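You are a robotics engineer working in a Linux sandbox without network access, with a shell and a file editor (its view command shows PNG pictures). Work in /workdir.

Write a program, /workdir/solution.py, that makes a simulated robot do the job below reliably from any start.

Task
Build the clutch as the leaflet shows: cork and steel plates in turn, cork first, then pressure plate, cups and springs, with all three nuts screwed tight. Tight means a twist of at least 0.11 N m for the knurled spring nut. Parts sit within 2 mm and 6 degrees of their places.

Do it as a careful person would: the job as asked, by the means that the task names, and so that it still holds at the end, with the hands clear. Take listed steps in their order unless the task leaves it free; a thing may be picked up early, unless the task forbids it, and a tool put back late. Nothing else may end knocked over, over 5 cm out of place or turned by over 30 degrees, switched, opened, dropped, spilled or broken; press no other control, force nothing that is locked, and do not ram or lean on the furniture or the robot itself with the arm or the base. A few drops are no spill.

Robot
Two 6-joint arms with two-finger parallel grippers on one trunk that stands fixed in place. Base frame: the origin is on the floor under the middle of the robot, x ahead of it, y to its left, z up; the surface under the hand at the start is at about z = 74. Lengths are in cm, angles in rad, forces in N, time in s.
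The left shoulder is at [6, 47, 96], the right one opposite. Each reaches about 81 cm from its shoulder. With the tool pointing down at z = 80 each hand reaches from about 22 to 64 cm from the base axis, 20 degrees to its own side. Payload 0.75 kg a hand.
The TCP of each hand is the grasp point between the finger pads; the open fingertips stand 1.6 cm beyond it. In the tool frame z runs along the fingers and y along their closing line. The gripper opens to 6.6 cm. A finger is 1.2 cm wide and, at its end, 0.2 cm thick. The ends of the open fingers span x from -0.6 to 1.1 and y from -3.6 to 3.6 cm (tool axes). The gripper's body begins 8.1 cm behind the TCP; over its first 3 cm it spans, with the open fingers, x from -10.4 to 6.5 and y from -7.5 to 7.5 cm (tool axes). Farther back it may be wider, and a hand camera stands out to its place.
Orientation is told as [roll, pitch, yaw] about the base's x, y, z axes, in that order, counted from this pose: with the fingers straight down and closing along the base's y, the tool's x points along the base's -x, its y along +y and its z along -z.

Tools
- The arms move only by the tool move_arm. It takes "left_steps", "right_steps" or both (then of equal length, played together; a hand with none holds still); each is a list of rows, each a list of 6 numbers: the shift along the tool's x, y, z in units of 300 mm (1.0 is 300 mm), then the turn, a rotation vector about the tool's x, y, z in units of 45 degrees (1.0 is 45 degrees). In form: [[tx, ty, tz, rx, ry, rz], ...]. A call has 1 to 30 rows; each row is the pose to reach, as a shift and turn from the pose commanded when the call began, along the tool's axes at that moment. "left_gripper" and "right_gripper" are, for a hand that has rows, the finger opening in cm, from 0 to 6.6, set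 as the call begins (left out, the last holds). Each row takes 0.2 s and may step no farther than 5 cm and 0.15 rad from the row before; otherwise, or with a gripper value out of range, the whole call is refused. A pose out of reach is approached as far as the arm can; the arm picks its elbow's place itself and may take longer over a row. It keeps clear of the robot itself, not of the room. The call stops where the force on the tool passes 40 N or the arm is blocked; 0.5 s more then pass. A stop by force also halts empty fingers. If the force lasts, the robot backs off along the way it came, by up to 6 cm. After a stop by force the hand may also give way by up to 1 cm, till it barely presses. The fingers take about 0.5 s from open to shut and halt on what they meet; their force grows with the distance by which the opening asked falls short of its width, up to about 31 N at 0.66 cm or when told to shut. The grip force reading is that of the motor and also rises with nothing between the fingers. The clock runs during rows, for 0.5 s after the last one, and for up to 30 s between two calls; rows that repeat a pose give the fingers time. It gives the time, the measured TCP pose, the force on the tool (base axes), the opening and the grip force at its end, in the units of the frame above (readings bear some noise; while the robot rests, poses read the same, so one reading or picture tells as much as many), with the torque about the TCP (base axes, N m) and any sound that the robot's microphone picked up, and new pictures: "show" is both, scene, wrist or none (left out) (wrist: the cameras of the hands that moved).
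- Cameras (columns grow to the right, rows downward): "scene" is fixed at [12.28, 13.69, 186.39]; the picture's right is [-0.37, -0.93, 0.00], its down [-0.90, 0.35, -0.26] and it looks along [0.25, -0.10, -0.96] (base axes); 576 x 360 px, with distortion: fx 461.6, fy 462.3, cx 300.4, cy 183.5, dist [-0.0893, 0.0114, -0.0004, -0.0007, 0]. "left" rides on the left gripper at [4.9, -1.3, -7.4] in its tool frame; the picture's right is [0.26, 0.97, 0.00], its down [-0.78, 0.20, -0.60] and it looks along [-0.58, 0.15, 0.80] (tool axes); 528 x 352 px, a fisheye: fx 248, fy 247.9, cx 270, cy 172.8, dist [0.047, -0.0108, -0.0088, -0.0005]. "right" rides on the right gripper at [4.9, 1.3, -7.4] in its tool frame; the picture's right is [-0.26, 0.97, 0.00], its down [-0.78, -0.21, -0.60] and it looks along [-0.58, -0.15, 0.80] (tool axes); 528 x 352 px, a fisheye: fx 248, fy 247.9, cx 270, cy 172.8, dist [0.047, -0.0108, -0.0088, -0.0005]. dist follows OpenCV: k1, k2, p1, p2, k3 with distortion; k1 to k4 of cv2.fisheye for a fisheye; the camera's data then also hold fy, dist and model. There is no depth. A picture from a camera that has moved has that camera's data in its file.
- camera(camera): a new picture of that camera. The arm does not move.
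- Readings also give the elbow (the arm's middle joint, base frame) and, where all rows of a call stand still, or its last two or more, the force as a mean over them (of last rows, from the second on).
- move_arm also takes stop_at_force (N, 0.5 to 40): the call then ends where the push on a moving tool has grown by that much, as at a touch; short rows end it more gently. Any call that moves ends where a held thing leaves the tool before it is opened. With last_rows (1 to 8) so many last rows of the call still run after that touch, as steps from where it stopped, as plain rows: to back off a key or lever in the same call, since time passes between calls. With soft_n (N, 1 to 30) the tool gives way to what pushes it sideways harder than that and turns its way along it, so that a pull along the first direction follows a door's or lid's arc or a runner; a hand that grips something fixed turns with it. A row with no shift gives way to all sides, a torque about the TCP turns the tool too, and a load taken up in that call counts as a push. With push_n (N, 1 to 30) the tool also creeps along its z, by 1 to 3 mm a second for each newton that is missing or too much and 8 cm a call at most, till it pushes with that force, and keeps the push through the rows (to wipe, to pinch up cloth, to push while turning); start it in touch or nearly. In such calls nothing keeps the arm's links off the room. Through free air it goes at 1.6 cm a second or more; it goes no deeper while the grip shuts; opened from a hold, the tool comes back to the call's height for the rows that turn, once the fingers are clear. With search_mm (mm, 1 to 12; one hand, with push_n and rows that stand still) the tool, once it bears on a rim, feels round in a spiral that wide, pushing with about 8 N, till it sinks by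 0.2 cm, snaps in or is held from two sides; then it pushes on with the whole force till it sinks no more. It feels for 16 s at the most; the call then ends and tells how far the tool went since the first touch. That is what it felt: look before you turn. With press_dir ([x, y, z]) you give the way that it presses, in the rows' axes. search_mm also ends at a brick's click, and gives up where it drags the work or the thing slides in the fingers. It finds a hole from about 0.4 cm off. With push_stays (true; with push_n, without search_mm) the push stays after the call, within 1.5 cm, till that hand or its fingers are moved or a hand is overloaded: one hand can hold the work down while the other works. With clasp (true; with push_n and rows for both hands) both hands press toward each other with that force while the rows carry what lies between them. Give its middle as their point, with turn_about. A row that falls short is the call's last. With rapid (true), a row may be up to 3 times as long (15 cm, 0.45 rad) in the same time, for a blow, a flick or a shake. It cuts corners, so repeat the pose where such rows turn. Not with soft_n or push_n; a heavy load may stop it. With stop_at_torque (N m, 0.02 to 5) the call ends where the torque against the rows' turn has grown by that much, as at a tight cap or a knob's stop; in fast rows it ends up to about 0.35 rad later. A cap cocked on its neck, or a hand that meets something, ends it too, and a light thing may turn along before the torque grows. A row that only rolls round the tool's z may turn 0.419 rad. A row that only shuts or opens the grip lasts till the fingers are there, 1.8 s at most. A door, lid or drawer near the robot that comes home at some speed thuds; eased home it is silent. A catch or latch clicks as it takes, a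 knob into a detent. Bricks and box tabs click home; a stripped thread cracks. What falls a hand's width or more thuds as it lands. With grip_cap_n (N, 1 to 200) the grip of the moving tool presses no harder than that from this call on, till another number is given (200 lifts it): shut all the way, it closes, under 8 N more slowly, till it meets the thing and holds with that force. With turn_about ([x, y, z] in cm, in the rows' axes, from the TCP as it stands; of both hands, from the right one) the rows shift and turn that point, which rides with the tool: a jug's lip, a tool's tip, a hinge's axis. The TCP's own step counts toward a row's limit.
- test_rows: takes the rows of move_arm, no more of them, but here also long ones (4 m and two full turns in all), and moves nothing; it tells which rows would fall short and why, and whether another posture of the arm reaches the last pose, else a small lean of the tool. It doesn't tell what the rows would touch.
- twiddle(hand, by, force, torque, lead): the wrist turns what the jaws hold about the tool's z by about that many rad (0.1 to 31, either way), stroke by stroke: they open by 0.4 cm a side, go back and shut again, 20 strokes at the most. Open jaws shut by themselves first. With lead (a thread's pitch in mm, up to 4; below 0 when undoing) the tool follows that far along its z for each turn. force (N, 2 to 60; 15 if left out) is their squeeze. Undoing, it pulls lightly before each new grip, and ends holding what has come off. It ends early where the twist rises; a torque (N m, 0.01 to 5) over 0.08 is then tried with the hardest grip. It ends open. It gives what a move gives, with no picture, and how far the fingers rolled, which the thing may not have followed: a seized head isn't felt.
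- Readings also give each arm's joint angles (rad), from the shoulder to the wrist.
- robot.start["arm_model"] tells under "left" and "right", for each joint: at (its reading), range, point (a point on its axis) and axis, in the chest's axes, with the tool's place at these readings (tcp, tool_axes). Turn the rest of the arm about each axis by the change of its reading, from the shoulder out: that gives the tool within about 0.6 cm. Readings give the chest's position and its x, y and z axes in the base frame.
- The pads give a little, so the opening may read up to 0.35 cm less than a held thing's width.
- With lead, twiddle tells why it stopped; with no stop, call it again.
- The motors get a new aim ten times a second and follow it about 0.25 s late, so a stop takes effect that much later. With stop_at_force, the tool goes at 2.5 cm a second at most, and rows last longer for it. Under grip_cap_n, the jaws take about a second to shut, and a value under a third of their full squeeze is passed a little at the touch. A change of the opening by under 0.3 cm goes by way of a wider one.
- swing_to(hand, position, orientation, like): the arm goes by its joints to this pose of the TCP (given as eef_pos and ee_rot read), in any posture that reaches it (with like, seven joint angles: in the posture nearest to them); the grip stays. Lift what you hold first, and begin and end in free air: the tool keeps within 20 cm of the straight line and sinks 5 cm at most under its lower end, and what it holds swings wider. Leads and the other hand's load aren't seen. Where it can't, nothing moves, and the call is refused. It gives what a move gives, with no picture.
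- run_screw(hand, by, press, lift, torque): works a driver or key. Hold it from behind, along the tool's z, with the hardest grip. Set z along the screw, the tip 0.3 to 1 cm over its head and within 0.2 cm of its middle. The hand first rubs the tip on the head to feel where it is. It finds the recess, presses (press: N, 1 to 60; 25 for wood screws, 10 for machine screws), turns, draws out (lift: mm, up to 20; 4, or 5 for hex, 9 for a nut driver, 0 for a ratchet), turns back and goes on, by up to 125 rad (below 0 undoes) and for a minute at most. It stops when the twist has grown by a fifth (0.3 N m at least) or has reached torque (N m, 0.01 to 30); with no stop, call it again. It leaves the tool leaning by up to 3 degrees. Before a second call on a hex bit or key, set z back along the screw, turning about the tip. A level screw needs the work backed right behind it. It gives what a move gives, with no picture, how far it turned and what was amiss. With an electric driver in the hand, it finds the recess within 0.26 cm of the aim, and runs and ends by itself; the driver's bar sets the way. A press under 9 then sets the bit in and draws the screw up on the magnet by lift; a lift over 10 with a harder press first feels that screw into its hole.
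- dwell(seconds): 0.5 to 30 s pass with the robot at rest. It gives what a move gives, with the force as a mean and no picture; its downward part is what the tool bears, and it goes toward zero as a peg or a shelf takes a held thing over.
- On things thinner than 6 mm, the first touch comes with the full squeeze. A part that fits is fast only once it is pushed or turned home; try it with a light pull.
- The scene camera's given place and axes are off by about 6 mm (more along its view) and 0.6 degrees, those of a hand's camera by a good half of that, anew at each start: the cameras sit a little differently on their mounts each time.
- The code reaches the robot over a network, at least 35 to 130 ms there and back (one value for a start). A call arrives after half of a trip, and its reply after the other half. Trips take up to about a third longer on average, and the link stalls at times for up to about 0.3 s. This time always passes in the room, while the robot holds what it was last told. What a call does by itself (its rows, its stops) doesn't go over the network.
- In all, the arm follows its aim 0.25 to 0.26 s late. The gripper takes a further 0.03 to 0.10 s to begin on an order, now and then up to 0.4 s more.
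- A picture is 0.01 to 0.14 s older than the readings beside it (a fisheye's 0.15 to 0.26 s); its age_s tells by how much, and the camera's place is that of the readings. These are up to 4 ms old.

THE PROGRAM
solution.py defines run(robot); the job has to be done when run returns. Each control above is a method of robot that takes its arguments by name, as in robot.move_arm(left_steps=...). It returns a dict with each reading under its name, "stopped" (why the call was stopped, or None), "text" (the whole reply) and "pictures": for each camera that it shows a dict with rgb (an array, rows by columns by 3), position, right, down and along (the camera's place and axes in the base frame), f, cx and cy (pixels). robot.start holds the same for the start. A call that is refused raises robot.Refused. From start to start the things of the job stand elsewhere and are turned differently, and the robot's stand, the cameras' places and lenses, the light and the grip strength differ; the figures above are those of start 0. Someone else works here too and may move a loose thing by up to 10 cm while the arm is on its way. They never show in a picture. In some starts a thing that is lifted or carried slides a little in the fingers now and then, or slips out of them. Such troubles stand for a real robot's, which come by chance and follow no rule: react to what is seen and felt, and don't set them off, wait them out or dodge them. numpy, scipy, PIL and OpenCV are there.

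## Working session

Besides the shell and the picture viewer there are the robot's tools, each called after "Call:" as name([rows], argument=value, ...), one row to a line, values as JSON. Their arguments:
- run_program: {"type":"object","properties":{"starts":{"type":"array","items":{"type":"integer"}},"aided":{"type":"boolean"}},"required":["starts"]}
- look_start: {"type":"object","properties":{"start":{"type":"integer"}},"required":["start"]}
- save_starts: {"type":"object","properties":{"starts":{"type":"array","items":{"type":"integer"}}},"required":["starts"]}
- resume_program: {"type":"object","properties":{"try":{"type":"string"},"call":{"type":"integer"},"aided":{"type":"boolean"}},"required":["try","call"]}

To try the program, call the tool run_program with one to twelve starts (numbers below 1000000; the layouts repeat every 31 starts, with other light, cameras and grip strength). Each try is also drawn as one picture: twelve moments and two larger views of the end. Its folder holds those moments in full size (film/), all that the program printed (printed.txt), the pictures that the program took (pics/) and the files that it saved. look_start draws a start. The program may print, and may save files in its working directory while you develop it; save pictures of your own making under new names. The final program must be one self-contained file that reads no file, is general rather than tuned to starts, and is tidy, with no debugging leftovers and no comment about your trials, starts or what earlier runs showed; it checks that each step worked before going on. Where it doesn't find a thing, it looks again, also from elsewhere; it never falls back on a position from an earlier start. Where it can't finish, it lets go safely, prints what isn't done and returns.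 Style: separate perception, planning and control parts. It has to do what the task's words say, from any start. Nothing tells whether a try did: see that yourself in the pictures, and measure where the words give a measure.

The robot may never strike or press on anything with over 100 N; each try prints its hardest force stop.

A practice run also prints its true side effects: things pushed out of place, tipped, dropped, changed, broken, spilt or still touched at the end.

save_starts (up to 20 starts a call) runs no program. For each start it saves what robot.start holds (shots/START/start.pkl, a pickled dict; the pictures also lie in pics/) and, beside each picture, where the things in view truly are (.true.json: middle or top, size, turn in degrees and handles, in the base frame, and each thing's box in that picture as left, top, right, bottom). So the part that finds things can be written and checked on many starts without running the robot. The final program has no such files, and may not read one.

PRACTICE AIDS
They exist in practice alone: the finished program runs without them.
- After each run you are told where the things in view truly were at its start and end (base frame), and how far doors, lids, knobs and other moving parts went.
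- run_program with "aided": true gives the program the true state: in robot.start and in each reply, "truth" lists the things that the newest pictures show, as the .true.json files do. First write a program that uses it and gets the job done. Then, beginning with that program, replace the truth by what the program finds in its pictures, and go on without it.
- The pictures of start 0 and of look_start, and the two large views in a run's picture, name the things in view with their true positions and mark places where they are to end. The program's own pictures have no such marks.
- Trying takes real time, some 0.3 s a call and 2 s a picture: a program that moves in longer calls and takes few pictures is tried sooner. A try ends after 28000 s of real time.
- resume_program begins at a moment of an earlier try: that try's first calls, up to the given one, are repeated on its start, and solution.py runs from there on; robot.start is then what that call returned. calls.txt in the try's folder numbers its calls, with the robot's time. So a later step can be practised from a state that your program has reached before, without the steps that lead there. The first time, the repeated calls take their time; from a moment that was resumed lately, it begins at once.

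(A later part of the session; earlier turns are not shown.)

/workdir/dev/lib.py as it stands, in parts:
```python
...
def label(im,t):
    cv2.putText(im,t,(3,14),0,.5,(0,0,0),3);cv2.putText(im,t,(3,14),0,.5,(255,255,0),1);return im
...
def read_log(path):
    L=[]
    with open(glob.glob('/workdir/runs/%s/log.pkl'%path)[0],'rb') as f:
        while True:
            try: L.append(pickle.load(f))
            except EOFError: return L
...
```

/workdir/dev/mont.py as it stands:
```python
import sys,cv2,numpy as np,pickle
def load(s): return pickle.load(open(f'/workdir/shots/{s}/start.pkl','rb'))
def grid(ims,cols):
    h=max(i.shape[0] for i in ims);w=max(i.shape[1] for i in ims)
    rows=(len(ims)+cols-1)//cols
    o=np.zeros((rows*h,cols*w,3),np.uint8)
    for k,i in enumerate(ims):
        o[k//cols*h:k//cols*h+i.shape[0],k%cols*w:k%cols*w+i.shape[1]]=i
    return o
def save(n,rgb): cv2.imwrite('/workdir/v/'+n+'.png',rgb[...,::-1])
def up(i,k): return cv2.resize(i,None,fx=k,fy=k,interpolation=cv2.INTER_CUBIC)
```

```bash
cd /workdir; for s in 28 26; do echo == $s; grep -E 'foot|STOPPED|TEXT|LAID|SETB' runs/017_start$s/notes.txt | sed "s/'TRUE', //g" | cut -c1-200; done
```

```text
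== 28
[41] LAID [ 0.06 -0.05  6.45] yaw 91.2 lean 0.3 want [0.   0.   6.33] yaw 90.0 lean 0.0 0.67 133 ([39.7, 19.8, 80.8], -64.0, 0) ([39.7, 19.8, 78.3], 175.0, 0)
[63] LAID [0.07 2.06 5.8 ] yaw 0.0 lean 0.6 want [0.   2.11 5.58] yaw 0.0 lean 0.0 0.77 40 ([39.5, 17.7, 79.6], 39.0, 0) ([39.7, 19.8, 78.3], 175.0, 0)
[84] LAID [0.   2.01 6.55] yaw -0.0 lean 0.5 want [0.   2.11 6.2 ] yaw 0.0 lean 0.0 0.44 54 ([39.5, 17.7, 80.2], 126.0, 0) ([39.7, 19.8, 78.3], 175.0, 0)
[100] foot [-0.05  0.02  2.29]
[101] down t 198 foot [-0.03  0.02  8.31] q6 0.09 gap 1.35 [-1.2  2.1 13.5] [0.09, 0.16, -0.01] ([28.0, -13.8, 74.8], -57.0, 0) ([39.7, 19.8, 78.3], 175.0, 0)
[102] back t 200 foot [0.11 0.04 7.9 ] q6 -2.68 gap 1.35 [0.5 1.2 5. ] [0.07, 0.14, -0.22] ([28.0, -13.8, 74.8], -57.0, 0) ([39.7, 19.8, 78.3], 175.0, 0)
[103] turned 0.85 t 206 foot [0.03 0.   7.8 ] q6 2.67 gap 1.35 [ 1.1 -0.2  1.3] [-0.2, -0.05, 0.03] ([28.0, -13.8, 74.8], -57.0, 0) ([39.7, 19.8, 78.3], 175.0, 0)
[106]   edged t 211 foot [ 0.04 -0.11  8.53] q6 -2.70 gap 2.18 [ 0.4  0.2 -2.4] [-0.01, -0.04, -0.06] ([28.0, -13.8, 74.8], -57.0, 0) ([39.7, 19.8, 78.3], 175.0, 0)
[108] turned 1.71 t 217 foot [0.14 0.   8.52] q6 2.69 gap 1.37 [-1.1  1.1 -2.4] [-0.11, -0.08, 0.06] ([28.0, -13.8, 74.8], -57.0, 0) ([39.7, 19.8, 78.3], 175.0, 0)
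[111]   edged t 222 foot [-0.05  0.    8.35] q6 -2.70 gap 2.15 [ 1.7 -0.4  0.4] [-0.03, 0.08, -0.03] ([28.0, -13.8, 74.8], -57.0, 0) ([39.7, 19.8, 78.3], 175.0, 0)
[113] turned 2.57 t 230 foot [ 0.01 -0.01  8.16] q6 2.69 gap 1.38 [ 1.  -0.7  4.7] [-0.2, 0.03, 0.1] ([28.0, -13.8, 74.8], -57.0, 0) ([39.7, 19.8, 78.3], 175.0, 0)
[117] turned 3.42 t 241 foot [ 0.1  -0.02  7.91] q6 2.67 gap 1.36 [ 0.5  0.4 -0.5] [-0.25, -0.04, 0.06] ([28.0, -13.8, 74.8], -57.0, 0) ([39.7, 19.8, 78.3], 175.0, 0)
[121] turned 4.28 t 252 foot [ 0.24 -0.06  7.83] q6 2.69 gap 1.4 [0.3 0.7 0.6] [-0.15, 0.19, 0.08] ([28.0, -13.8, 74.8], -57.0, 0) ([39.7, 19.8, 78.3], 175.0, 0)
[125] turned 5.13 t 264 foot [ 0.25 -0.06  7.79] q6 2.69 gap 1.38 [-0.4  0.   0.9] [-0.2, 0.04, 0.1] ([28.0, -13.8, 74.8], -57.0, 0) ([39.7, 19.8, 78.3], 175.0, 0)
[129] turned 5.99 t 275 foot [ 0.28 -0.08  7.74] q6 2.69 gap 1.37 [1.5 0.1 3.2] [-0.15, 0.14, 0.13] ([28.0, -13.8, 74.8], -57.0, 0) ([39.7, 19.8, 78.3], 175.0, 0)
[133] STOPPED stopped in row 3 (left hand): the torque grew by the amount asked; the commanded pose is now the measured one
[133] turned 6.09 t 282 foot [ 0.11 -0.29  7.74] q6 -2.07 gap 1.39 [-0.8  0.5  0. ] [0.06, -0.02, -0.14] ([28.0, -13.8, 74.8], -57.0, 0) ([39.7, 19.8, 78.3], 175.0, 0)
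[134] more t 284 foot [ 0.11 -0.29  7.74] q6 -2.07 gap 1.39 [ 1.2 -0.6 -0.6] [-0.06, -0.02, 0.11] ([28.0, -13.8, 74.8], -57.0, 0) ([39.7, 19.8, 78.3], 175.0, 0)
[135] more t 285 foot [ 0.1  -0.3   7.74] q6 -2.05 gap 1.39 [ 0.5 -0.6  0.1] [0.01, 0.09, 0.12] ([28.0, -13.8, 74.8], -57.0, 0) ([39.7, 19.8, 78.3], 175.0, 0)
[136] more t 287 foot [ 0.1  -0.3   7.74] q6 -2.03 gap 1.39 [-0.1 -0.8  1. ] [0.01, -0.02, 0.11] ([28.0, -13.8, 74.8], -57.0, 0) ([39.7, 19.8, 78.3], 175.0, 0)
[137] more t 288 foot [ 0.09 -0.31  7.74] q6 -2.01 gap 1.39 [-0.5 -1.   0. ] [0.01, 0.02, 0.14] ([28.0, -13.8, 74.8], -57.0, 0) ([39.7, 19.8, 78.3], 175.0, 0)
[138] more t 289 foot [ 0.09 -0.31  7.74] q6 -1.99 gap 1.39 [ 0.6 -0.3  0.4] [-0.04, 0.0, 0.15] ([28.0, -13.8, 74.8], -57.0, 0) ([39.7, 19.8, 78.3], 175.0, 0)
[139] more t 291 foot [ 0.08 -0.32  7.74] q6 -1.97 gap 1.39 [0.7 0.1 0.9] [-0.01, 0.01, 0.08] ([28.0, -13.8, 74.8], -57.0, 0) ([39.7, 19.8, 78.3], 175.0, 0)
[141] LAID [-0.02  1.98  9.33] yaw -0.0 lean 1.5 want [0.   2.11 9.4 ] yaw 0.0 lean 0.0 0.25 74 ([28.0, -13.8, 74.8], -57.0, 0) ([39.7, 19.8, 78.3], 175.0, 0)
[160] LAID [-1.79 -1.08  5.65] yaw 0.0 lean 0.7 want [-1.83 -1.05  5.58] yaw 0.0 lean 0.0 0.75 38 ([41.6, 20.7, 79.6], -29.0, 0) ([39.7, 19.8, 78.3], 175.0, 0)
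[185] LAID [-1.75 -1.08  8.53] yaw -0.0 lean 0.7 want [-1.83 -1.05  6.2 ] yaw 0.0 lean 0.0 0.28 57 ([41.6, 20.7, 80.2], 163.0, 0) ([39.7, 19.8, 78.3], 175.0, 0)
[216] foot [0.09 0.02 1.94]
[217] down t 413 foot [-0.09 -0.06  8.36] q6 -0.10 gap 1.37 [-0.4  1.  11.2] [0.0, 0.21, -0.02] ([41.6, 20.7, 83.1], 31.0, 0) ([39.7, 19.8, 78.3], 175.0, 0)
[218] back t 415 foot [ 0.03 -0.01  7.87] q6 -2.68 gap 1.38 [-2.   1.7  5.9] [0.08, 0.04, -0.22] ([41.6, 20.7, 83.1], 34.0, 0) ([39.7, 19.8, 78.3], 175.0, 0)
[219] turned 0.85 t 420 foot [-0.04 -0.06  7.74] q6 2.66 gap 1.37 [-1.2  0.8  4.8] [-0.02, -0.07, 0.03] ([41.6, 20.7, 83.0], 90.0, 0) ([39.7, 19.8, 78.3], 175.0, 0)
[222]   edged t 426 foot [-0.01  0.01  8.36] q6 -2.69 gap 2.18 [ 0.2  1.4 -1.9] [-0.05, -0.03, -0.02] ([41.6, 20.7, 83.0], 90.0, 0) ([39.7, 19.8, 78.3], 175.0, 0)
[224] turned 1.71 t 434 foot [-0.03 -0.    8.38] q6 2.69 gap 1.37 [-0.7  0.7 -3.4] [-0.03, -0.05, 0.07] ([41.6, 20.7, 82.9], 141.0, 0) ([39.7, 19.8, 78.3], 175.0, 0)
[227]   edged t 440 foot [-0.07 -0.04  8.09] q6 -2.70 gap 2.15 [ 1.  -0.2  0.9] [0.02, 0.06, -0.04] ([41.6, 20.7, 82.9], 141.0, 0) ([39.7, 19.8, 78.3], 175.0, 0)
[229] turned 2.56 t 446 foot [-0.04 -0.03  7.98] q6 2.69 gap 1.38 [-1.3  0.8  0.1] [-0.06, -0.16, 0.05] ([41.6, 20.7, 82.9], -169.0, 0) ([39.7, 19.8, 78.3], 175.0, 0)
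[233] turned 3.42 t 459 foot [ 0.11 -0.07  7.77] q6 2.68 gap 1.35 [-0.4  0.8  4. ] [-0.11, 0.03, 0.09] ([41.6, 20.7, 82.8], -118.0, 0) ([39.7, 19.8, 78.3], 175.0, 0)
[237] turned 4.27 t 472 foot [ 0.08 -0.07  7.69] q6 2.68 gap 1.37 [ 1.  -1.2  0.7] [-0.1, 0.0, 0.06] ([41.6, 20.7, 82.7], -69.0, 0) ([39.7, 19.8, 78.3], 175.0, 0)
[240]   edged t 478 foot [-0.09 -0.03  8.28] q6 -2.70 gap 2.19 [ 1.6 -1.8 -1.5] [0.0, 0.06, -0.05] ([41.6, 20.7, 82.7], -69.0, 0) ([39.7, 19.8, 78.3], 175.0, 0)
[242] turned 5.13 t 485 foot [-0.06 -0.03  8.24] q6 2.68 gap 1.41 [-0.7 -0.6 -3. ] [-0.14, 0.05, 0.09] ([41.6, 20.7, 82.6], -20.0, 0) ([39.7, 19.8, 78.3], 175.0, 0)
[245]   edged t 491 foot [-0.12  0.05  7.95] q6 -2.70 gap 2.2 [-1.  -0.3  1.6] [-0.02, -0.06, -0.01] ([41.6, 20.7, 82.6], -20.0, 0) ([39.7, 19.8, 78.3], 175.0, 0)
[247] turned 5.99 t 496 foot [-0.04 -0.06  7.81] q6 2.68 gap 1.4 [ 0.6 -0.2  2.1] [-0.08, -0.01, 0.15] ([41.6, 20.7, 82.5], 32.0, 0) ([39.7, 19.8, 78.3], 175.0, 0)
[251] STOPPED stopped in row 3 (left hand): the torque grew by the amount asked; the commanded pose is now the measured one
[251] turned 6.09 t 503 foot [ 0.1  -0.05  7.69] q6 -2.01 gap 1.38 [-0.2  0.3  1. ] [0.01, 0.03, -0.19] ([41.6, 20.7, 82.5], 17.0, 0) ([39.7, 19.8, 78.3], 175.0, 0)
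[252] more t 505 foot [ 0.11 -0.05  7.7 ] q6 -2.01 gap 1.38 [-2.4  1.1 -2.2] [-0.02, -0.29, 0.07] ([41.6, 20.7, 82.5], 18.0, 0) ([39.7, 19.8, 78.3], 175.0, 0)
[253] more t 506 foot [ 0.1  -0.06  7.7 ] q6 -1.99 gap 1.38 [ 0.3 -0.7 -0.8] [0.01, -0.21, 0.11] ([41.6, 20.7, 82.5], 17.0, 0) ([39.7, 19.8, 78.3], 175.0, 0)
[254] more t 508 foot [ 0.1  -0.06  7.7 ] q6 -1.98 gap 1.38 [ 0.3  0.6 -1.4] [0.0, -0.22, 0.13] ([41.6, 20.7, 82.5], 17.0, 0) ([39.7, 19.8, 78.3], 175.0, 0)
[255] more t 509 foot [ 0.1  -0.06  7.7 ] q6 -1.96 gap 1.38 [ 0.8 -0.3 -3.5] [-0.02, -0.25, 0.12] ([41.6, 20.7, 82.5], 16.0, 0) ([39.7, 19.8, 78.3], 175.0, 0)
[256] more t 510 foot [ 0.11 -0.06  7.7 ] q6 -1.93 gap 1.38 [-0.8  1.2 -3. ] [0.0, -0.18, 0.11] ([41.6, 20.7, 82.5], 16.0, 0) ([39.7, 19.8, 78.3], 175.0, 0)
[257] more t 512 foot [ 0.1  -0.07  7.69] q6 -1.92 gap 1.38 [ 0.2 -0.3  0.7] [0.04, -0.05, 0.06] ([41.6, 20.7, 82.5], 15.0, 0) ([39.7, 19.8, 78.3], 175.0, 0)
[259] LAID [-1.76 -1.04  9.41] yaw -0.0 lean 1.4 want [-1.83 -1.05  9.4 ] yaw 0.0 lean 0.0 0.30 74 ([41.6, 20.7, 82.5], 15.0, 0) ([39.7, 19.8, 78.3], 175.0, 0)
== 26
[53] LAID [ 0.   -0.08  6.45] yaw 90.4 lean 1.4 want [0.   0.   6.33] yaw 90.0 lean 0.0 0.49 131 ([45.9, 20.2, 80.8], 30.0, 0) ([45.9, 20.2, 78.3], -90.0, 0)
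[77] LAID [-0.02  2.09  5.65] yaw 0.0 lean 0.6 want [0.   2.11 5.58] yaw 0.0 lean 0.0 0.67 40 ([48.0, 20.2, 79.6], 97.0, 0) ([45.9, 20.2, 78.3], -90.0, 0)
[97] LAID [-0.01  2.16  9.89] yaw -0.0 lean 3.0 want [0.   2.11 6.2 ] yaw 0.0 lean 0.0 0.34 74 ([47.9, 20.3, 84.2], 59.0, 6) ([45.9, 20.2, 78.3], -90.0, 0)
[111] foot [-0.05  0.04  2.42]
[112] down t 228 foot [-0.    0.06  8.11] q6 -0.06 gap 1.36 [1.2 0.3 4.3] [-0.08, -0.11, 0.08] ([48.0, 20.2, 83.1], 136.0, 0) ([45.9, 20.2, 78.3], -90.0, 0)
[113] STOPPED stopped in row 7 (left hand): the held thing left the tool; the commanded pose is now the measured one
[113] back t 230 foot [ 1.23 -0.9   7.94] q6 -2.01 gap 0.01 [ 0.   0.7 -0.8] [-0.01, 0.05, 0.04] ([48.0, 20.2, 83.1], 96.0, 0) ([45.9, 20.2, 78.3], -90.0, 0)
[114] turned 0.75 t 235 foot [ 1.43 -1.06  7.91] q6 2.70 gap 0.01 [ 1.4 -1.8  0.3] [-0.02, 0.05, 0.05] ([48.1, 20.2, 83.1], 165.0, 0) ([45.9, 20.2, 78.3], -90.0, 0)
[118] turned 1.60 t 245 foot [ 1.46 -0.87  8.1 ] q6 2.68 gap 0.0 [ 0.7 -0.9  0.9] [0.04, -0.03, 0.03] ([47.8, 20.5, 83.1], -17.0, 0) ([45.7, 20.5, 78.3], -88.0, 0)
[122] turned 2.46 t 256 foot [ 1.4  -0.9   8.06] q6 2.68 gap 0.0 [ 0.5 -0.5 -0.1] [0.04, 0.01, 0.06] ([47.5, 20.9, 83.0], -172.0, 0) ([45.4, 20.8, 78.3], -87.0, 0)
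[126] turned 3.32 t 266 foot [ 1.34 -0.96  7.98] q6 2.68 gap 0.01 [ 0.  -1.  -0.2] [0.0, -0.01, 0.05] ([47.5, 20.9, 83.0], 41.0, 0) ([45.4, 20.8, 78.3], -87.0, 0)
[130] turned 4.17 t 277 foot [ 1.44 -0.9   7.96] q6 2.68 gap 0.0 [ 2.2 -0.5  1. ] [0.01, 0.04, 0.04] ([47.5, 20.9, 82.9], -107.0, 0) ([45.4, 20.8, 78.3], -87.0, 0)
[133]   edged t 282 foot [-0.12 -0.16  7.86] q6 -2.73 gap 2.2 [ 1.8 -2.   0.1] [-0.03, 0.04, -0.03] ([47.5, 20.9, 82.9], -107.0, 0) ([45.4, 20.8, 78.3], -87.0, 0)
[135] STOPPED stopped in row 4 (left hand): the held thing left the tool; the commanded pose is now the measured one
[135] turned 4.23 t 285 foot [ 0.56 -0.24  7.9 ] q6 -2.34 gap 0.0 [ 2.  -1.9 -0.5] [0.0, 0.02, -0.03] ([47.5, 21.0, 82.9], 143.0, 0) ([45.4, 20.8, 78.3], -86.0, 0)
[136] more t 286 foot [ 0.59 -0.2   7.9 ] q6 -2.34 gap 0.0 [ 0.8 -1.4 -0.3] [0.0, 0.07, 0.06] ([47.5, 21.0, 82.9], 143.0, 0) ([45.4, 20.8, 78.3], -86.0, 0)
[137] more t 288 foot [ 0.54 -0.23  7.89] q6 -2.32 gap 0.0 [ 0.6 -1.1  0. ] [0.0, 0.05, 0.07] ([47.5, 21.0, 82.9], 143.0, 0) ([45.4, 20.8, 78.3], -86.0, 0)
[138] more t 289 foot [ 0.46 -0.34  7.91] q6 -2.29 gap 0.0 [-2.6  1.   0.3] [-0.02, -0.03, 0.04] ([47.5, 21.0, 82.9], 143.0, 0) ([45.4, 20.8, 78.3], -86.0, 0)
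[139] more t 291 foot [ 0.47 -0.31  7.92] q6 -2.28 gap 0.0 [-1.4  0.1 -0.1] [0.01, 0.03, 0.05] ([47.5, 21.0, 82.9], 143.0, 0) ([45.4, 20.8, 78.3], -86.0, 0)
[140] more t 292 foot [ 0.53 -0.2   7.9 ] q6 -2.25 gap 0.0 [ 1.  -1.4  0.1] [0.03, 0.06, 0.07] ([47.5, 21.0, 82.9], 143.0, 0) ([45.4, 20.8, 78.3], -86.0, 0)
[141] more t 294 foot [ 0.51 -0.21  7.9 ] q6 -2.24 gap 0.0 [-0.2 -0.9  0.4] [-0.04, 0.01, 0.06] ([47.5, 21.0, 82.9], 143.0, 0) ([45.4, 20.8, 78.3], -86.0, 0)
[143] LAID [-0.02  2.12  8.84] yaw 0.0 lean 0.9 want [0.   2.11 9.4 ] yaw 0.0 lean 0.0 0.68 74 ([47.5, 21.0, 82.9], 143.0, 0) ([45.4, 20.8, 78.3], -86.0, 0)
[163] LAID [-1.79 -1.12  5.52] yaw 0.0 lean 1.2 want [-1.83 -1.05  5.58] yaw 0.0 lean 0.0 0.63 40 ([44.2, 22.5, 79.6], 17.0, 0) ([45.4, 20.8, 78.3], -86.0, 0)
[190] LAID [-1.78 -1.07  6.16] yaw 0.0 lean 0.8 want [-1.83 -1.05  6.2 ] yaw 0.0 lean 0.0 0.36 48 ([44.3, 22.5, 80.2], 118.0, 0) ([45.4, 20.8, 78.3], -86.0, 0)
[203] foot [ 0.03 -0.01  2.22]
[204] down t 388 foot [-0.03 -0.05  8.38] q6 -0.11 gap 1.4 [-1.9  0.9 12.2] [0.0, 0.23, -0.01] ([47.5, 21.0, 82.9], 143.0, 0) ([45.4, 20.8, 78.3], -86.0, 0)
[205] back t 390 foot [-0.16 -0.17  7.96] q6 -2.69 gap 1.4 [-2.3  2.   4.7] [0.03, -0.03, -0.19] ([47.5, 21.0, 82.9], 143.0, 0) ([45.4, 20.8, 78.3], -86.0, 0)
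[206] turned 0.85 t 394 foot [-0.11 -0.19  7.86] q6 2.67 gap 1.37 [-1.7  2.1  4.5] [-0.14, 0.02, 0.06] ([47.5, 21.0, 82.9], 143.0, 0) ([45.4, 20.8, 78.3], -86.0, 0)
[209]   edged t 400 foot [ 0.01 -0.04  8.43] q6 -2.69 gap 2.26 [ 1.  -0.4 -1. ] [-0.01, 0.04, 0.01] ([47.5, 21.0, 82.9], 143.0, 0) ([45.4, 20.8, 78.3], -86.0, 0)
[211] turned 1.71 t 408 foot [-0.05  0.04  8.43] q6 2.69 gap 1.36 [-0.4 -0.7 -1.8] [-0.05, -0.11, 0.0] ([47.5, 21.0, 82.9], 143.0, 0) ([45.4, 20.8, 78.3], -86.0, 0)
[214]   edged t 414 foot [0.07 0.04 8.07] q6 -2.69 gap 2.15 [ 0.2 -0.9  1.4] [0.04, 0.01, -0.06] ([47.5, 21.0, 82.9], 143.0, 0) ([45.4, 20.8, 78.3], -86.0, 0)
[216] turned 2.56 t 420 foot [-0.05  0.07  7.96] q6 2.69 gap 1.35 [ 1.  -0.6  1.5] [-0.03, 0.0, 0.04] ([47.5, 21.0, 82.9], 143.0, 0) ([45.4, 20.8, 78.3], -86.0, 0)
[220] turned 3.42 t 432 foot [-0.1  -0.16  7.78] q6 2.69 gap 1.37 [-0.9  1.1  3.5] [-0.07, -0.03, 0.07] ([47.5, 21.0, 82.9], 143.0, 0) ([45.4, 20.8, 78.3], -86.0, 0)
[224] turned 4.27 t 443 foot [-0.06 -0.06  7.72] q6 2.68 gap 1.36 [ 1.6 -0.1 -0.8] [-0.04, -0.02, 0.07] ([47.5, 21.0, 82.9], 143.0, 0) ([45.4, 20.8, 78.3], -86.0, 0)
[228] turned 5.13 t 455 foot [-0.08 -0.14  7.63] q6 2.69 gap 1.39 [0.2 0.1 0.2] [-0.19, -0.12, 0.09] ([47.5, 21.0, 82.9], 143.0, 0) ([45.4, 20.8, 78.3], -86.0, 0)
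[232] turned 5.99 t 467 foot [-0.1  -0.19  7.59] q6 2.69 gap 1.36 [0.  0.7 0.9] [-0.11, -0.08, 0.17] ([47.5, 21.0, 82.9], 143.0, 0) ([45.4, 20.8, 78.3], -86.0, 0)
[236] STOPPED stopped in row 3 (left hand): the torque grew by the amount asked; the commanded pose is now the measured one
[236] turned 6.02 t 474 foot [-0.08 -0.17  7.58] q6 -2.49 gap 1.38 [-2.2 -0.1 -0.2] [-0.04, -0.12, -0.18] ([47.5, 21.0, 82.9], 143.0, 0) ([45.4, 20.8, 78.3], -86.0, 0)
[237] more t 475 foot [-0.08 -0.16  7.58] q6 -2.49 gap 1.37 [-0.5 -1.5  1. ] [0.01, 0.02, 0.11] ([47.5, 21.0, 82.9], 143.0, 0) ([45.4, 20.8, 78.3], -86.0, 0)
[238] more t 477 foot [-0.07 -0.16  7.58] q6 -2.48 gap 1.37 [-1.2 -0.1  3.2] [0.08, -0.02, 0.17] ([47.5, 21.0, 82.9], 143.0, 0) ([45.4, 20.8, 78.3], -86.0, 0)
[239] more t 478 foot [-0.07 -0.17  7.58] q6 -2.46 gap 1.37 [-1.2  0.5 -0.4] [0.03, -0.19, 0.09] ([47.5, 21.0, 82.9], 143.0, 0) ([45.4, 20.8, 78.3], -86.0, 0)
[240] more t 480 foot [-0.06 -0.16  7.58] q6 -2.44 gap 1.37 [-0.7 -0.1  2.1] [0.14, -0.08, 0.13] ([47.5, 21.0, 82.9], 143.0, 0) ([45.4, 20.8, 78.3], -86.0, 0)
[241] more t 481 foot [-0.07 -0.17  7.58] q6 -2.42 gap 1.37 [-0.8 -0.1  0.3] [0.01, -0.19, 0.16] ([47.5, 21.0, 82.9], 143.0, 0) ([45.4, 20.8, 78.3], -86.0, 0)
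[242] more t 483 foot [-0.06 -0.15  7.58] q6 -2.40 gap 1.35 [-0.5  0.   2.6] [0.11, -0.2, 0.1] ([47.5, 21.0, 82.9], 143.0, 0) ([45.4, 20.8, 78.3], -86.0, 0)
[244] LAID [-1.93 -1.21  9.5 ] yaw -0.0 lean 2.0 want [-1.83 -1.05  9.4 ] yaw 0.0 lean 0.0 0.26 74 ([47.5, 21.0, 82.9], 143.0, 0) ([45.4, 20.8, 78.3], -86.0, 0)
```

```bash
cd /workdir; sed -n '/MOVE spring cup/,$p' runs/017_start24/notes.txt | head -24| sed "s/'TRUE', //g" | cut -c1-200;  grep -E 'foot|STOPPED|TEXT|LAID|SETB' runs/017_start24/notes.txt | sed "s/'TRUE', //g" | cut -c1-200
```

```text
[43] MOVE spring cup 0.25 left 0.0 True [0.   2.11 5.58] yaw 60.0 lean 0.0 cpu 1.1
[44] sight spring cup [42.73 32.94 76.35] yaw 0.6 lean 0.1 0.71 50 [ 0.05 -0.   -0.01] ([43.2, 32.7, 76.4], -123.0, 0)
[45] sight spring cup [42.74 32.93 76.37] yaw 0.6 lean 0.3 0.59 54 [ 0.01 -0.01  0.02] ([43.2, 32.7, 76.4], -123.0, 0)
[47] pick miss [ 0.06 -0.03  0.05 -0.  ]
[48] gap 1.95 of 2.1 [0.05 0.07 0.11 0.  ]
[49] held [-0.07  0.02 -0.04 -0.45 -1.62  0.  ] 0.56 45 [42.44 33.03 80.75] yaw -14.5 lean 1.5 ([42.9, 32.8, 80.7], -123.0, 0)
[50] held [-0.01 -0.02  0.04 -0.76  0.18 -0.02] 0.60 46 [52.58 18.11 87.  ] yaw -28.7 lean 0.7 ([52.8, 17.8, 86.9], -137.0, 2)
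[50]   in basket [ 0.04  2.13 13.01] yaw 59.7 lean 0.4 0.52 220 [50.52 18.11 73.97] yaw -88.4 lean 0.3 ([50.7, 17.8, 78.3], -89.0, 0)
[53] held [ 0.02 -0.   -0.03  0.18  0.65 -0.  ] 0.58 46 [52.36 18.33 83.87] yaw -28.5 lean 1.4 ([52.6, 17.9, 83.8], -137.0, 2)
[53]   in basket [-0.01  2.03  9.79] yaw 59.6 lean 1.4 0.52 176 [50.38 18.29 74.07] yaw -88.1 lean 0.4 ([50.7, 17.8, 78.3], -89.0, 0)
[57] lined [ 0.1  -0.08  0.52  0.  ]
[59] held [ 0.01  0.02 -0.09 -0.93 -2.08  0.  ] 0.50 44 [52.48 18.33 81.96] yaw -28.0 lean 1.8 ([52.8, 17.9, 81.8], -136.0, 4)
[59]   in basket [-0.14  1.96  7.86] yaw 60.1 lean 1.5 0.53 177 [50.54 18.17 74.09] yaw -88.1 lean 0.4 ([50.7, 17.8, 78.3], -89.0, 0)
[62] lined [ 0.05 -0.05  0.86 -0.  ]
[63] insert miss [ 0.04 -0.03  0.02 -0.  ] [ 0.9 -1.2  5.4] drop 0.7297589571802368
[65]   seat fits [0.43 0.42 0.41 0.17 0.13 0.08 0.15 0.14 0.05 0.05 0.1 ]
[65] LAID [0.05 2.08 5.67] yaw -0.0 lean 0.5 want [0.   2.11 5.58] yaw 0.0 lean 0.0 0.70 40 ([52.8, 17.7, 79.6], -138.0, 0) ([50.7, 17.8, 78.3], -89.0, 0)
[66] sight spring [36.35 16.03 75.46] yaw 0.6 lean 0.1 0.63 72 [ 0.05  0.07 -0.04] ([36.6, 15.9, 75.5], 135.0, 0)
[66] MOVE spring 0.00 left 0.0 True [0.   2.11 6.2 ] yaw 60.0 lean 0.0 cpu 0.7
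[67] sight spring [36.38 16.07 75.45] yaw 0.6 lean 0.2 0.56 74 [ 0.02  0.04 -0.01] ([36.6, 15.9, 75.5], 135.0, 0)
[68] sight spring [36.45 16.02 75.39] yaw 0.6 lean 0.4 0.60 74 [ 0.08 -0.05 -0.06] ([36.6, 15.9, 75.5], 135.0, 0)
[70] pick miss [-0.02 -0.02  0.14 -0.  ]
[71] gap 1.15 of 1.24 [ 0.14 -0.02  0.15 -0.  ]
[72] held [ 0.06  0.04  0.05  0.31 -1.19  0.  ] 0.62 39 [36.26 16.22 79.67] yaw -44.9 lean 0.8 ([36.4, 16.1, 79.9], 135.0, 1)
[42] LAID [-0.07 -0.1   6.43] yaw 89.5 lean 0.3 want [0.   0.   6.33] yaw 90.0 lean 0.0 0.69 141 ([50.7, 17.8, 80.8], 150.0, 0) ([50.7, 17.8, 78.3], -89.0, 0)
[65] LAID [0.05 2.08 5.67] yaw -0.0 lean 0.5 want [0.   2.11 5.58] yaw 0.0 lean 0.0 0.70 40 ([52.8, 17.7, 79.6], -138.0, 0) ([50.7, 17.8, 78.3], -89.0, 0)
[84] LAID [0.02 2.18 9.28] yaw 0.0 lean 0.8 want [0.   2.11 6.2 ] yaw 0.0 lean 0.0 0.38 74 ([52.7, 17.9, 84.2], 149.0, 8) ([50.7, 17.8, 78.3], -89.0, 0)
[102] TEXT heard: thud
[115] foot [0.03 0.03 2.27]
[116] down t 233 foot [-0.1  -0.06  8.44] q6 -0.06 gap 1.38 [-1.6  1.   8.1] [0.02, 0.08, -0.04] ([52.6, 18.0, 83.4], 4.0, 2) ([50.7, 17.8, 78.3], -89.0, 0)
[117] back t 235 foot [0.07 0.04 8.13] q6 -2.68 gap 1.37 [ 0.6 -0.3  6.1] [0.05, -0.02, -0.11] ([52.8, 17.8, 83.1], 139.0, 0) ([50.7, 17.8, 78.3], -89.0, 0)
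[118] turned 0.85 t 240 foot [0.03 0.08 8.03] q6 2.68 gap 1.38 [ 0.7 -0.1  5.3] [-0.15, -0.08, 0.04] ([52.8, 17.8, 83.0], -171.0, 0) ([50.7, 17.8, 78.3], -89.0, 0)
[121]   edged t 245 foot [-0.1   0.05  8.61] q6 -2.71 gap 2.16 [ 2.  -1.4 -2.2] [-0.01, 0.04, -0.05] ([52.8, 17.8, 83.0], -171.0, 0) ([50.7, 17.8, 78.3], -89.0, 0)
[123] turned 1.71 t 251 foot [0.01 0.02 8.6 ] q6 2.69 gap 1.36 [ 0.5 -0.6 -1.6] [0.01, -0.04, 0.08] ([52.8, 17.8, 82.9], -118.0, 0) ([50.7, 17.8, 78.3], -89.0, 0)
[126]   edged t 256 foot [-0.02  0.12  8.26] q6 -2.71 gap 2.15 [ 1.  -0.4  1.4] [-0.02, 0.05, -0.01] ([52.8, 17.8, 82.9], -118.0, 0) ([50.7, 17.8, 78.3], -89.0, 0)
[128] turned 2.57 t 264 foot [0.   0.04 8.07] q6 2.69 gap 1.34 [ 2.9 -1.5  6.3] [-0.08, 0.05, 0.02] ([52.8, 17.8, 82.8], -70.0, 0) ([50.7, 17.8, 78.3], -89.0, 0)
[132] turned 3.43 t 276 foot [ 0.01 -0.03  7.79] q6 2.69 gap 1.38 [ 0.9 -1.8  4.8] [-0.15, -0.04, 0.03] ([52.8, 17.8, 82.8], -22.0, 0) ([50.7, 17.8, 78.3], -89.0, 0)
[135]   edged t 282 foot [0.07 0.15 8.44] q6 -2.70 gap 2.19 [ 1.  -0.8 -1. ] [0.04, 0.02, -0.02] ([52.8, 17.8, 82.8], -22.0, 0) ([50.7, 17.8, 78.3], -89.0, 0)
[137] turned 4.28 t 287 foot [0.06 0.23 8.55] q6 2.68 gap 1.38 [ 1.6 -2.3 -0.1] [0.03, -0.1, 0.01] ([52.8, 17.8, 82.7], 29.0, 0) ([50.7, 17.8, 78.3], -89.0, 0)
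[140]   edged t 293 foot [0.04 0.22 8.13] q6 -2.70 gap 2.16 [ 0.7 -0.3  1. ] [0.05, 0.0, 0.0] ([52.8, 17.8, 82.7], 29.0, 0) ([50.7, 17.8, 78.3], -89.0, 0)
[142] turned 5.14 t 299 foot [0.05 0.15 7.97] q6 2.69 gap 1.36 [ 0.5 -0.6  1.9] [0.02, -0.02, 0.02] ([52.8, 17.8, 82.6], 89.0, 0) ([50.7, 17.8, 78.3], -89.0, 0)
[145]   edged t 304 foot [0.03 0.12 8.25] q6 -2.70 gap 2.18 [ 0.2  0.8 -2.1] [0.0, -0.03, -0.02] ([52.8, 17.8, 82.6], 89.0, 0) ([50.7, 17.8, 78.3], -89.0, 0)
[147] turned 6.00 t 309 foot [0.05 0.18 8.36] q6 2.69 gap 1.37 [ 2.2 -1.4  0.2] [0.03, 0.0, 0.12] ([52.8, 17.8, 82.5], 145.0, 0) ([50.7, 17.8, 78.3], -89.0, 0)
[150]   edged t 315 foot [0.07 0.34 7.91] q6 -2.70 gap 2.25 [ 1.  -0.2  0.9] [0.05, 0.02, -0.01] ([52.8, 17.8, 82.5], 145.0, 0) ([50.7, 17.8, 78.3], -89.0, 0)
[152] STOPPED stopped in row 4 (left hand): the torque grew by the amount asked; the commanded pose is now the measured one
[152] turned 6.16 t 318 foot [ 0.64 -0.34  7.77] q6 -1.70 gap 1.19 [-0.5  0.6 -2.1] [-0.03, 0.07, -0.21] ([52.8, 17.8, 82.5], 138.0, 0) ([50.7, 17.8, 78.3], -89.0, 0)
[153] more t 320 foot [ 0.64 -0.34  7.77] q6 -1.69 gap 1.18 [-1.8  0.6 -2. ] [-0.07, -0.2, 0.06] ([52.8, 17.8, 82.5], 138.0, 0) ([50.7, 17.8, 78.3], -89.0, 0)
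[154] more t 321 foot [ 0.65 -0.36  7.77] q6 -1.67 gap 1.11 [-1.8 -0.1 -1.2] [-0.09, -0.14, 0.04] ([52.8, 17.8, 82.5], 138.0, 0) ([50.7, 17.8, 78.3], -89.0, 0)
[155] more t 323 foot [ 0.66 -0.38  7.77] q6 -1.65 gap 1.09 [-1.1 -0.5  0.3] [-0.04, -0.12, 0.09] ([52.8, 17.8, 82.5], 138.0, 0) ([50.7, 17.8, 78.3], -89.0, 0)
[156] more t 324 foot [ 0.67 -0.4   7.77] q6 -1.63 gap 1.08 [-0.9  0.2 -0.3] [-0.02, -0.11, 0.1] ([52.8, 17.8, 82.5], 138.0, 0) ([50.7, 17.8, 78.3], -89.0, 0)
[157] more t 325 foot [ 0.64 -0.4   7.78] q6 -1.61 gap 1.06 [-2.   0.3  0.3] [-0.02, -0.09, 0.14] ([52.8, 17.8, 82.5], 138.0, 0) ([50.7, 17.8, 78.3], -89.0, 0)
[158] more t 327 foot [ 0.63 -0.42  7.79] q6 -1.60 gap 1.06 [-5.3  1.5 -2.5] [-0.13, -0.09, 0.11] ([52.8, 17.8, 82.5], 137.0, 0) ([50.7, 17.8, 78.3], -89.0, 0)
[160] LAID [0.02 2.11 8.69] yaw 0.0 lean 1.6 want [0.   2.11 9.4 ] yaw 0.0 lean 0.0 0.56 74 ([52.8, 17.8, 82.5], 137.0, 0) ([50.7, 17.8, 78.3], -89.0, 0)
[180] LAID [-1.8  -1.12  5.63] yaw 0.0 lean 0.5 want [-1.83 -1.05  5.58] yaw 0.0 lean 0.0 0.65 40 ([49.6, 19.5, 79.6], 19.0, 0) ([50.7, 17.8, 78.3], -89.0, 0)
[202] LAID [-1.91 -1.1   6.52] yaw -0.0 lean 1.2 want [-1.83 -1.05  6.2 ] yaw 0.0 lean 0.0 0.44 54 ([49.6, 19.6, 80.2], 139.0, 0) ([50.7, 17.8, 78.3], -89.0, 0)
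```

```bash
cd /workdir
sed -n '/^\[85\]/,/^\[97\] LAID/p' runs/017_start26/notes.txt | sed "s/'TRUE', //g" | cut -c1-200; sed -n '/^\[72\]/,/^\[84\] LAID/p' runs/017_start24/notes.txt | sed "s/'TRUE', //g" | cut -c1-200
cd dev; cat > u2.py <<'E'
from lib import *
# crops: run k,k,k  x0 y0 w h zoom
ims=[];x0,y0,w,h,z=map(int,sys.argv[1:6])
for a in sys.argv[6:]:
    run,ks=a.split(':');L=read_log(run)
    ks=range(*map(int,ks.split('-'))) if '-' in ks else map(int,ks.split(','))
    for k in ks:
        for c,d in L[k][2].get('pictures',{}).items():
            if c!='scene': ims.append(label(up(np.ascontiguousarray(d['rgb'][y0:y0+h,x0:x0+w]),z),str(k)))
save('a',grid(ims,max(1,1600//(w*z))))
E
python3 u2.py 230 50 100 130 4 017_start26:79-98 017_start24:76-85
```

```text
[85] held [-0.04  0.03 -0.13 -0.03  1.7  -0.  ] 0.48 35 [56.15 18.81 79.6 ] yaw -29.0 lean 1.9 ([56.0, 18.3, 79.5], 67.0, 1)
[86] held [ 0.01  0.02  0.12 -0.41 -2.57  0.01] 0.55 35 [48.08 20.46 87.63] yaw -28.4 lean 3.0 ([48.0, 20.1, 87.7], 67.0, 2)
[86]   in basket [ 0.09  2.17 13.55] yaw 60.7 lean 3.1 0.47 235 [45.88 20.56 74.08] yaw -89.1 lean 0.2 ([45.9, 20.2, 78.3], -90.0, 0)
[92] held [-0.03  0.03 -0.05  0.8   1.59  0.01] 0.30 35 [48.08 20.55 84.9 ] yaw -28.9 lean 1.4 ([48.0, 20.1, 85.0], 67.0, 1)
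[92]   in basket [ 0.    2.22 10.86] yaw 60.0 lean 1.5 0.43 197 [45.9  20.56 74.03] yaw -89.0 lean 0.3 ([45.9, 20.2, 78.3], -90.0, 0)
[92] lined [-0.07 -0.01 -0.16 -0.  ]
[94] held [ 0.    0.02 -0.05  0.44  0.26 -0.  ] 0.34 34 [48.08 20.65 82.59] yaw -29.0 lean 1.8 ([47.9, 20.2, 82.6], 67.0, 1)
[94]   in basket [-0.05  2.12  8.57] yaw 59.8 lean 1.7 0.53 166 [45.95 20.6  74.02] yaw -88.8 lean 0.3 ([45.9, 20.2, 78.3], -90.0, 0)
[94] lined [ 0.03 -0.06  0.11  0.  ]
[95] insert miss [-0.09  0.07 -0.17 -0.  ] [-1.3  0.   7.8] drop 0.21680946180570881
[97]   seat fits [0.11 0.11 0.1  0.13 0.12 0.19 0.17 0.22 0.18 0.25 0.17]
[97] LAID [-0.01  2.16  9.89] yaw -0.0 lean 3.0 want [0.   2.11 6.2 ] yaw 0.0 lean 0.0 0.34 74 ([47.9, 20.3, 84.2], 59.0, 6) ([45.9, 20.2, 78.3], -90.0, 0)
[72] held [ 0.06  0.04  0.05  0.31 -1.19  0.  ] 0.62 39 [36.26 16.22 79.67] yaw -44.9 lean 0.8 ([36.4, 16.1, 79.9], 135.0, 1)
[73] held [ 0.02  0.   -0.01 -0.05 -0.25 -0.  ] 0.58 39 [52.5  18.4  87.59] yaw -28.1 lean 0.3 ([52.7, 18.0, 87.6], 152.0, 2)
[73]   in basket [-0.2   2.06 13.6 ] yaw 60.2 lean 0.1 0.51 239 [50.51 18.16 73.98] yaw -88.3 lean 0.3 ([50.7, 17.8, 78.3], -89.0, 0)
[76] held [-0.02  0.01 -0.01 -0.27 -0.85 -0.01] 0.48 39 [52.65 18.16 84.55] yaw -28.4 lean 0.8 ([52.8, 17.8, 84.6], 152.0, 2)
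[76]   in basket [-0.02  2.1  10.48] yaw 59.9 lean 0.3 0.50 192 [50.65 18.08 74.05] yaw -88.2 lean 0.5 ([50.7, 17.8, 78.3], -89.0, 0)
[76] lined [ 0.   -0.01  0.22  0.  ]
[78] held [-0.04  0.02  0.03 -0.42 -1.03 -0.02] 0.48 38 [52.66 18.23 82.34] yaw -28.2 lean 1.7 ([52.8, 17.8, 82.4], 152.0, 3)
[78]   in basket [0.   2.17 8.18] yaw 60.0 lean 1.1 0.49 174 [50.57 18.18 74.14] yaw -88.1 lean 0.6 ([50.7, 17.8, 78.3], -89.0, 0)
[81] lined [-0.03 -0.03  0.51 -0.  ]
[82] insert miss [0.04 0.   0.07 0.  ] [ 2.9 -1.4  1.3] drop 0.1
[84]   seat fits [0.09 0.1  0.1  0.16 0.22 0.23 0.16 0.28 0.27 0.24 0.21]
[84] LAID [0.02 2.18 9.28] yaw 0.0 lean 0.8 want [0.   2.11 6.2 ] yaw 0.0 lean 0.0 0.38 74 ([52.7, 17.9, 84.2], 149.0, 8) ([50.7, 17.8, 78.3], -89.0, 0)
```

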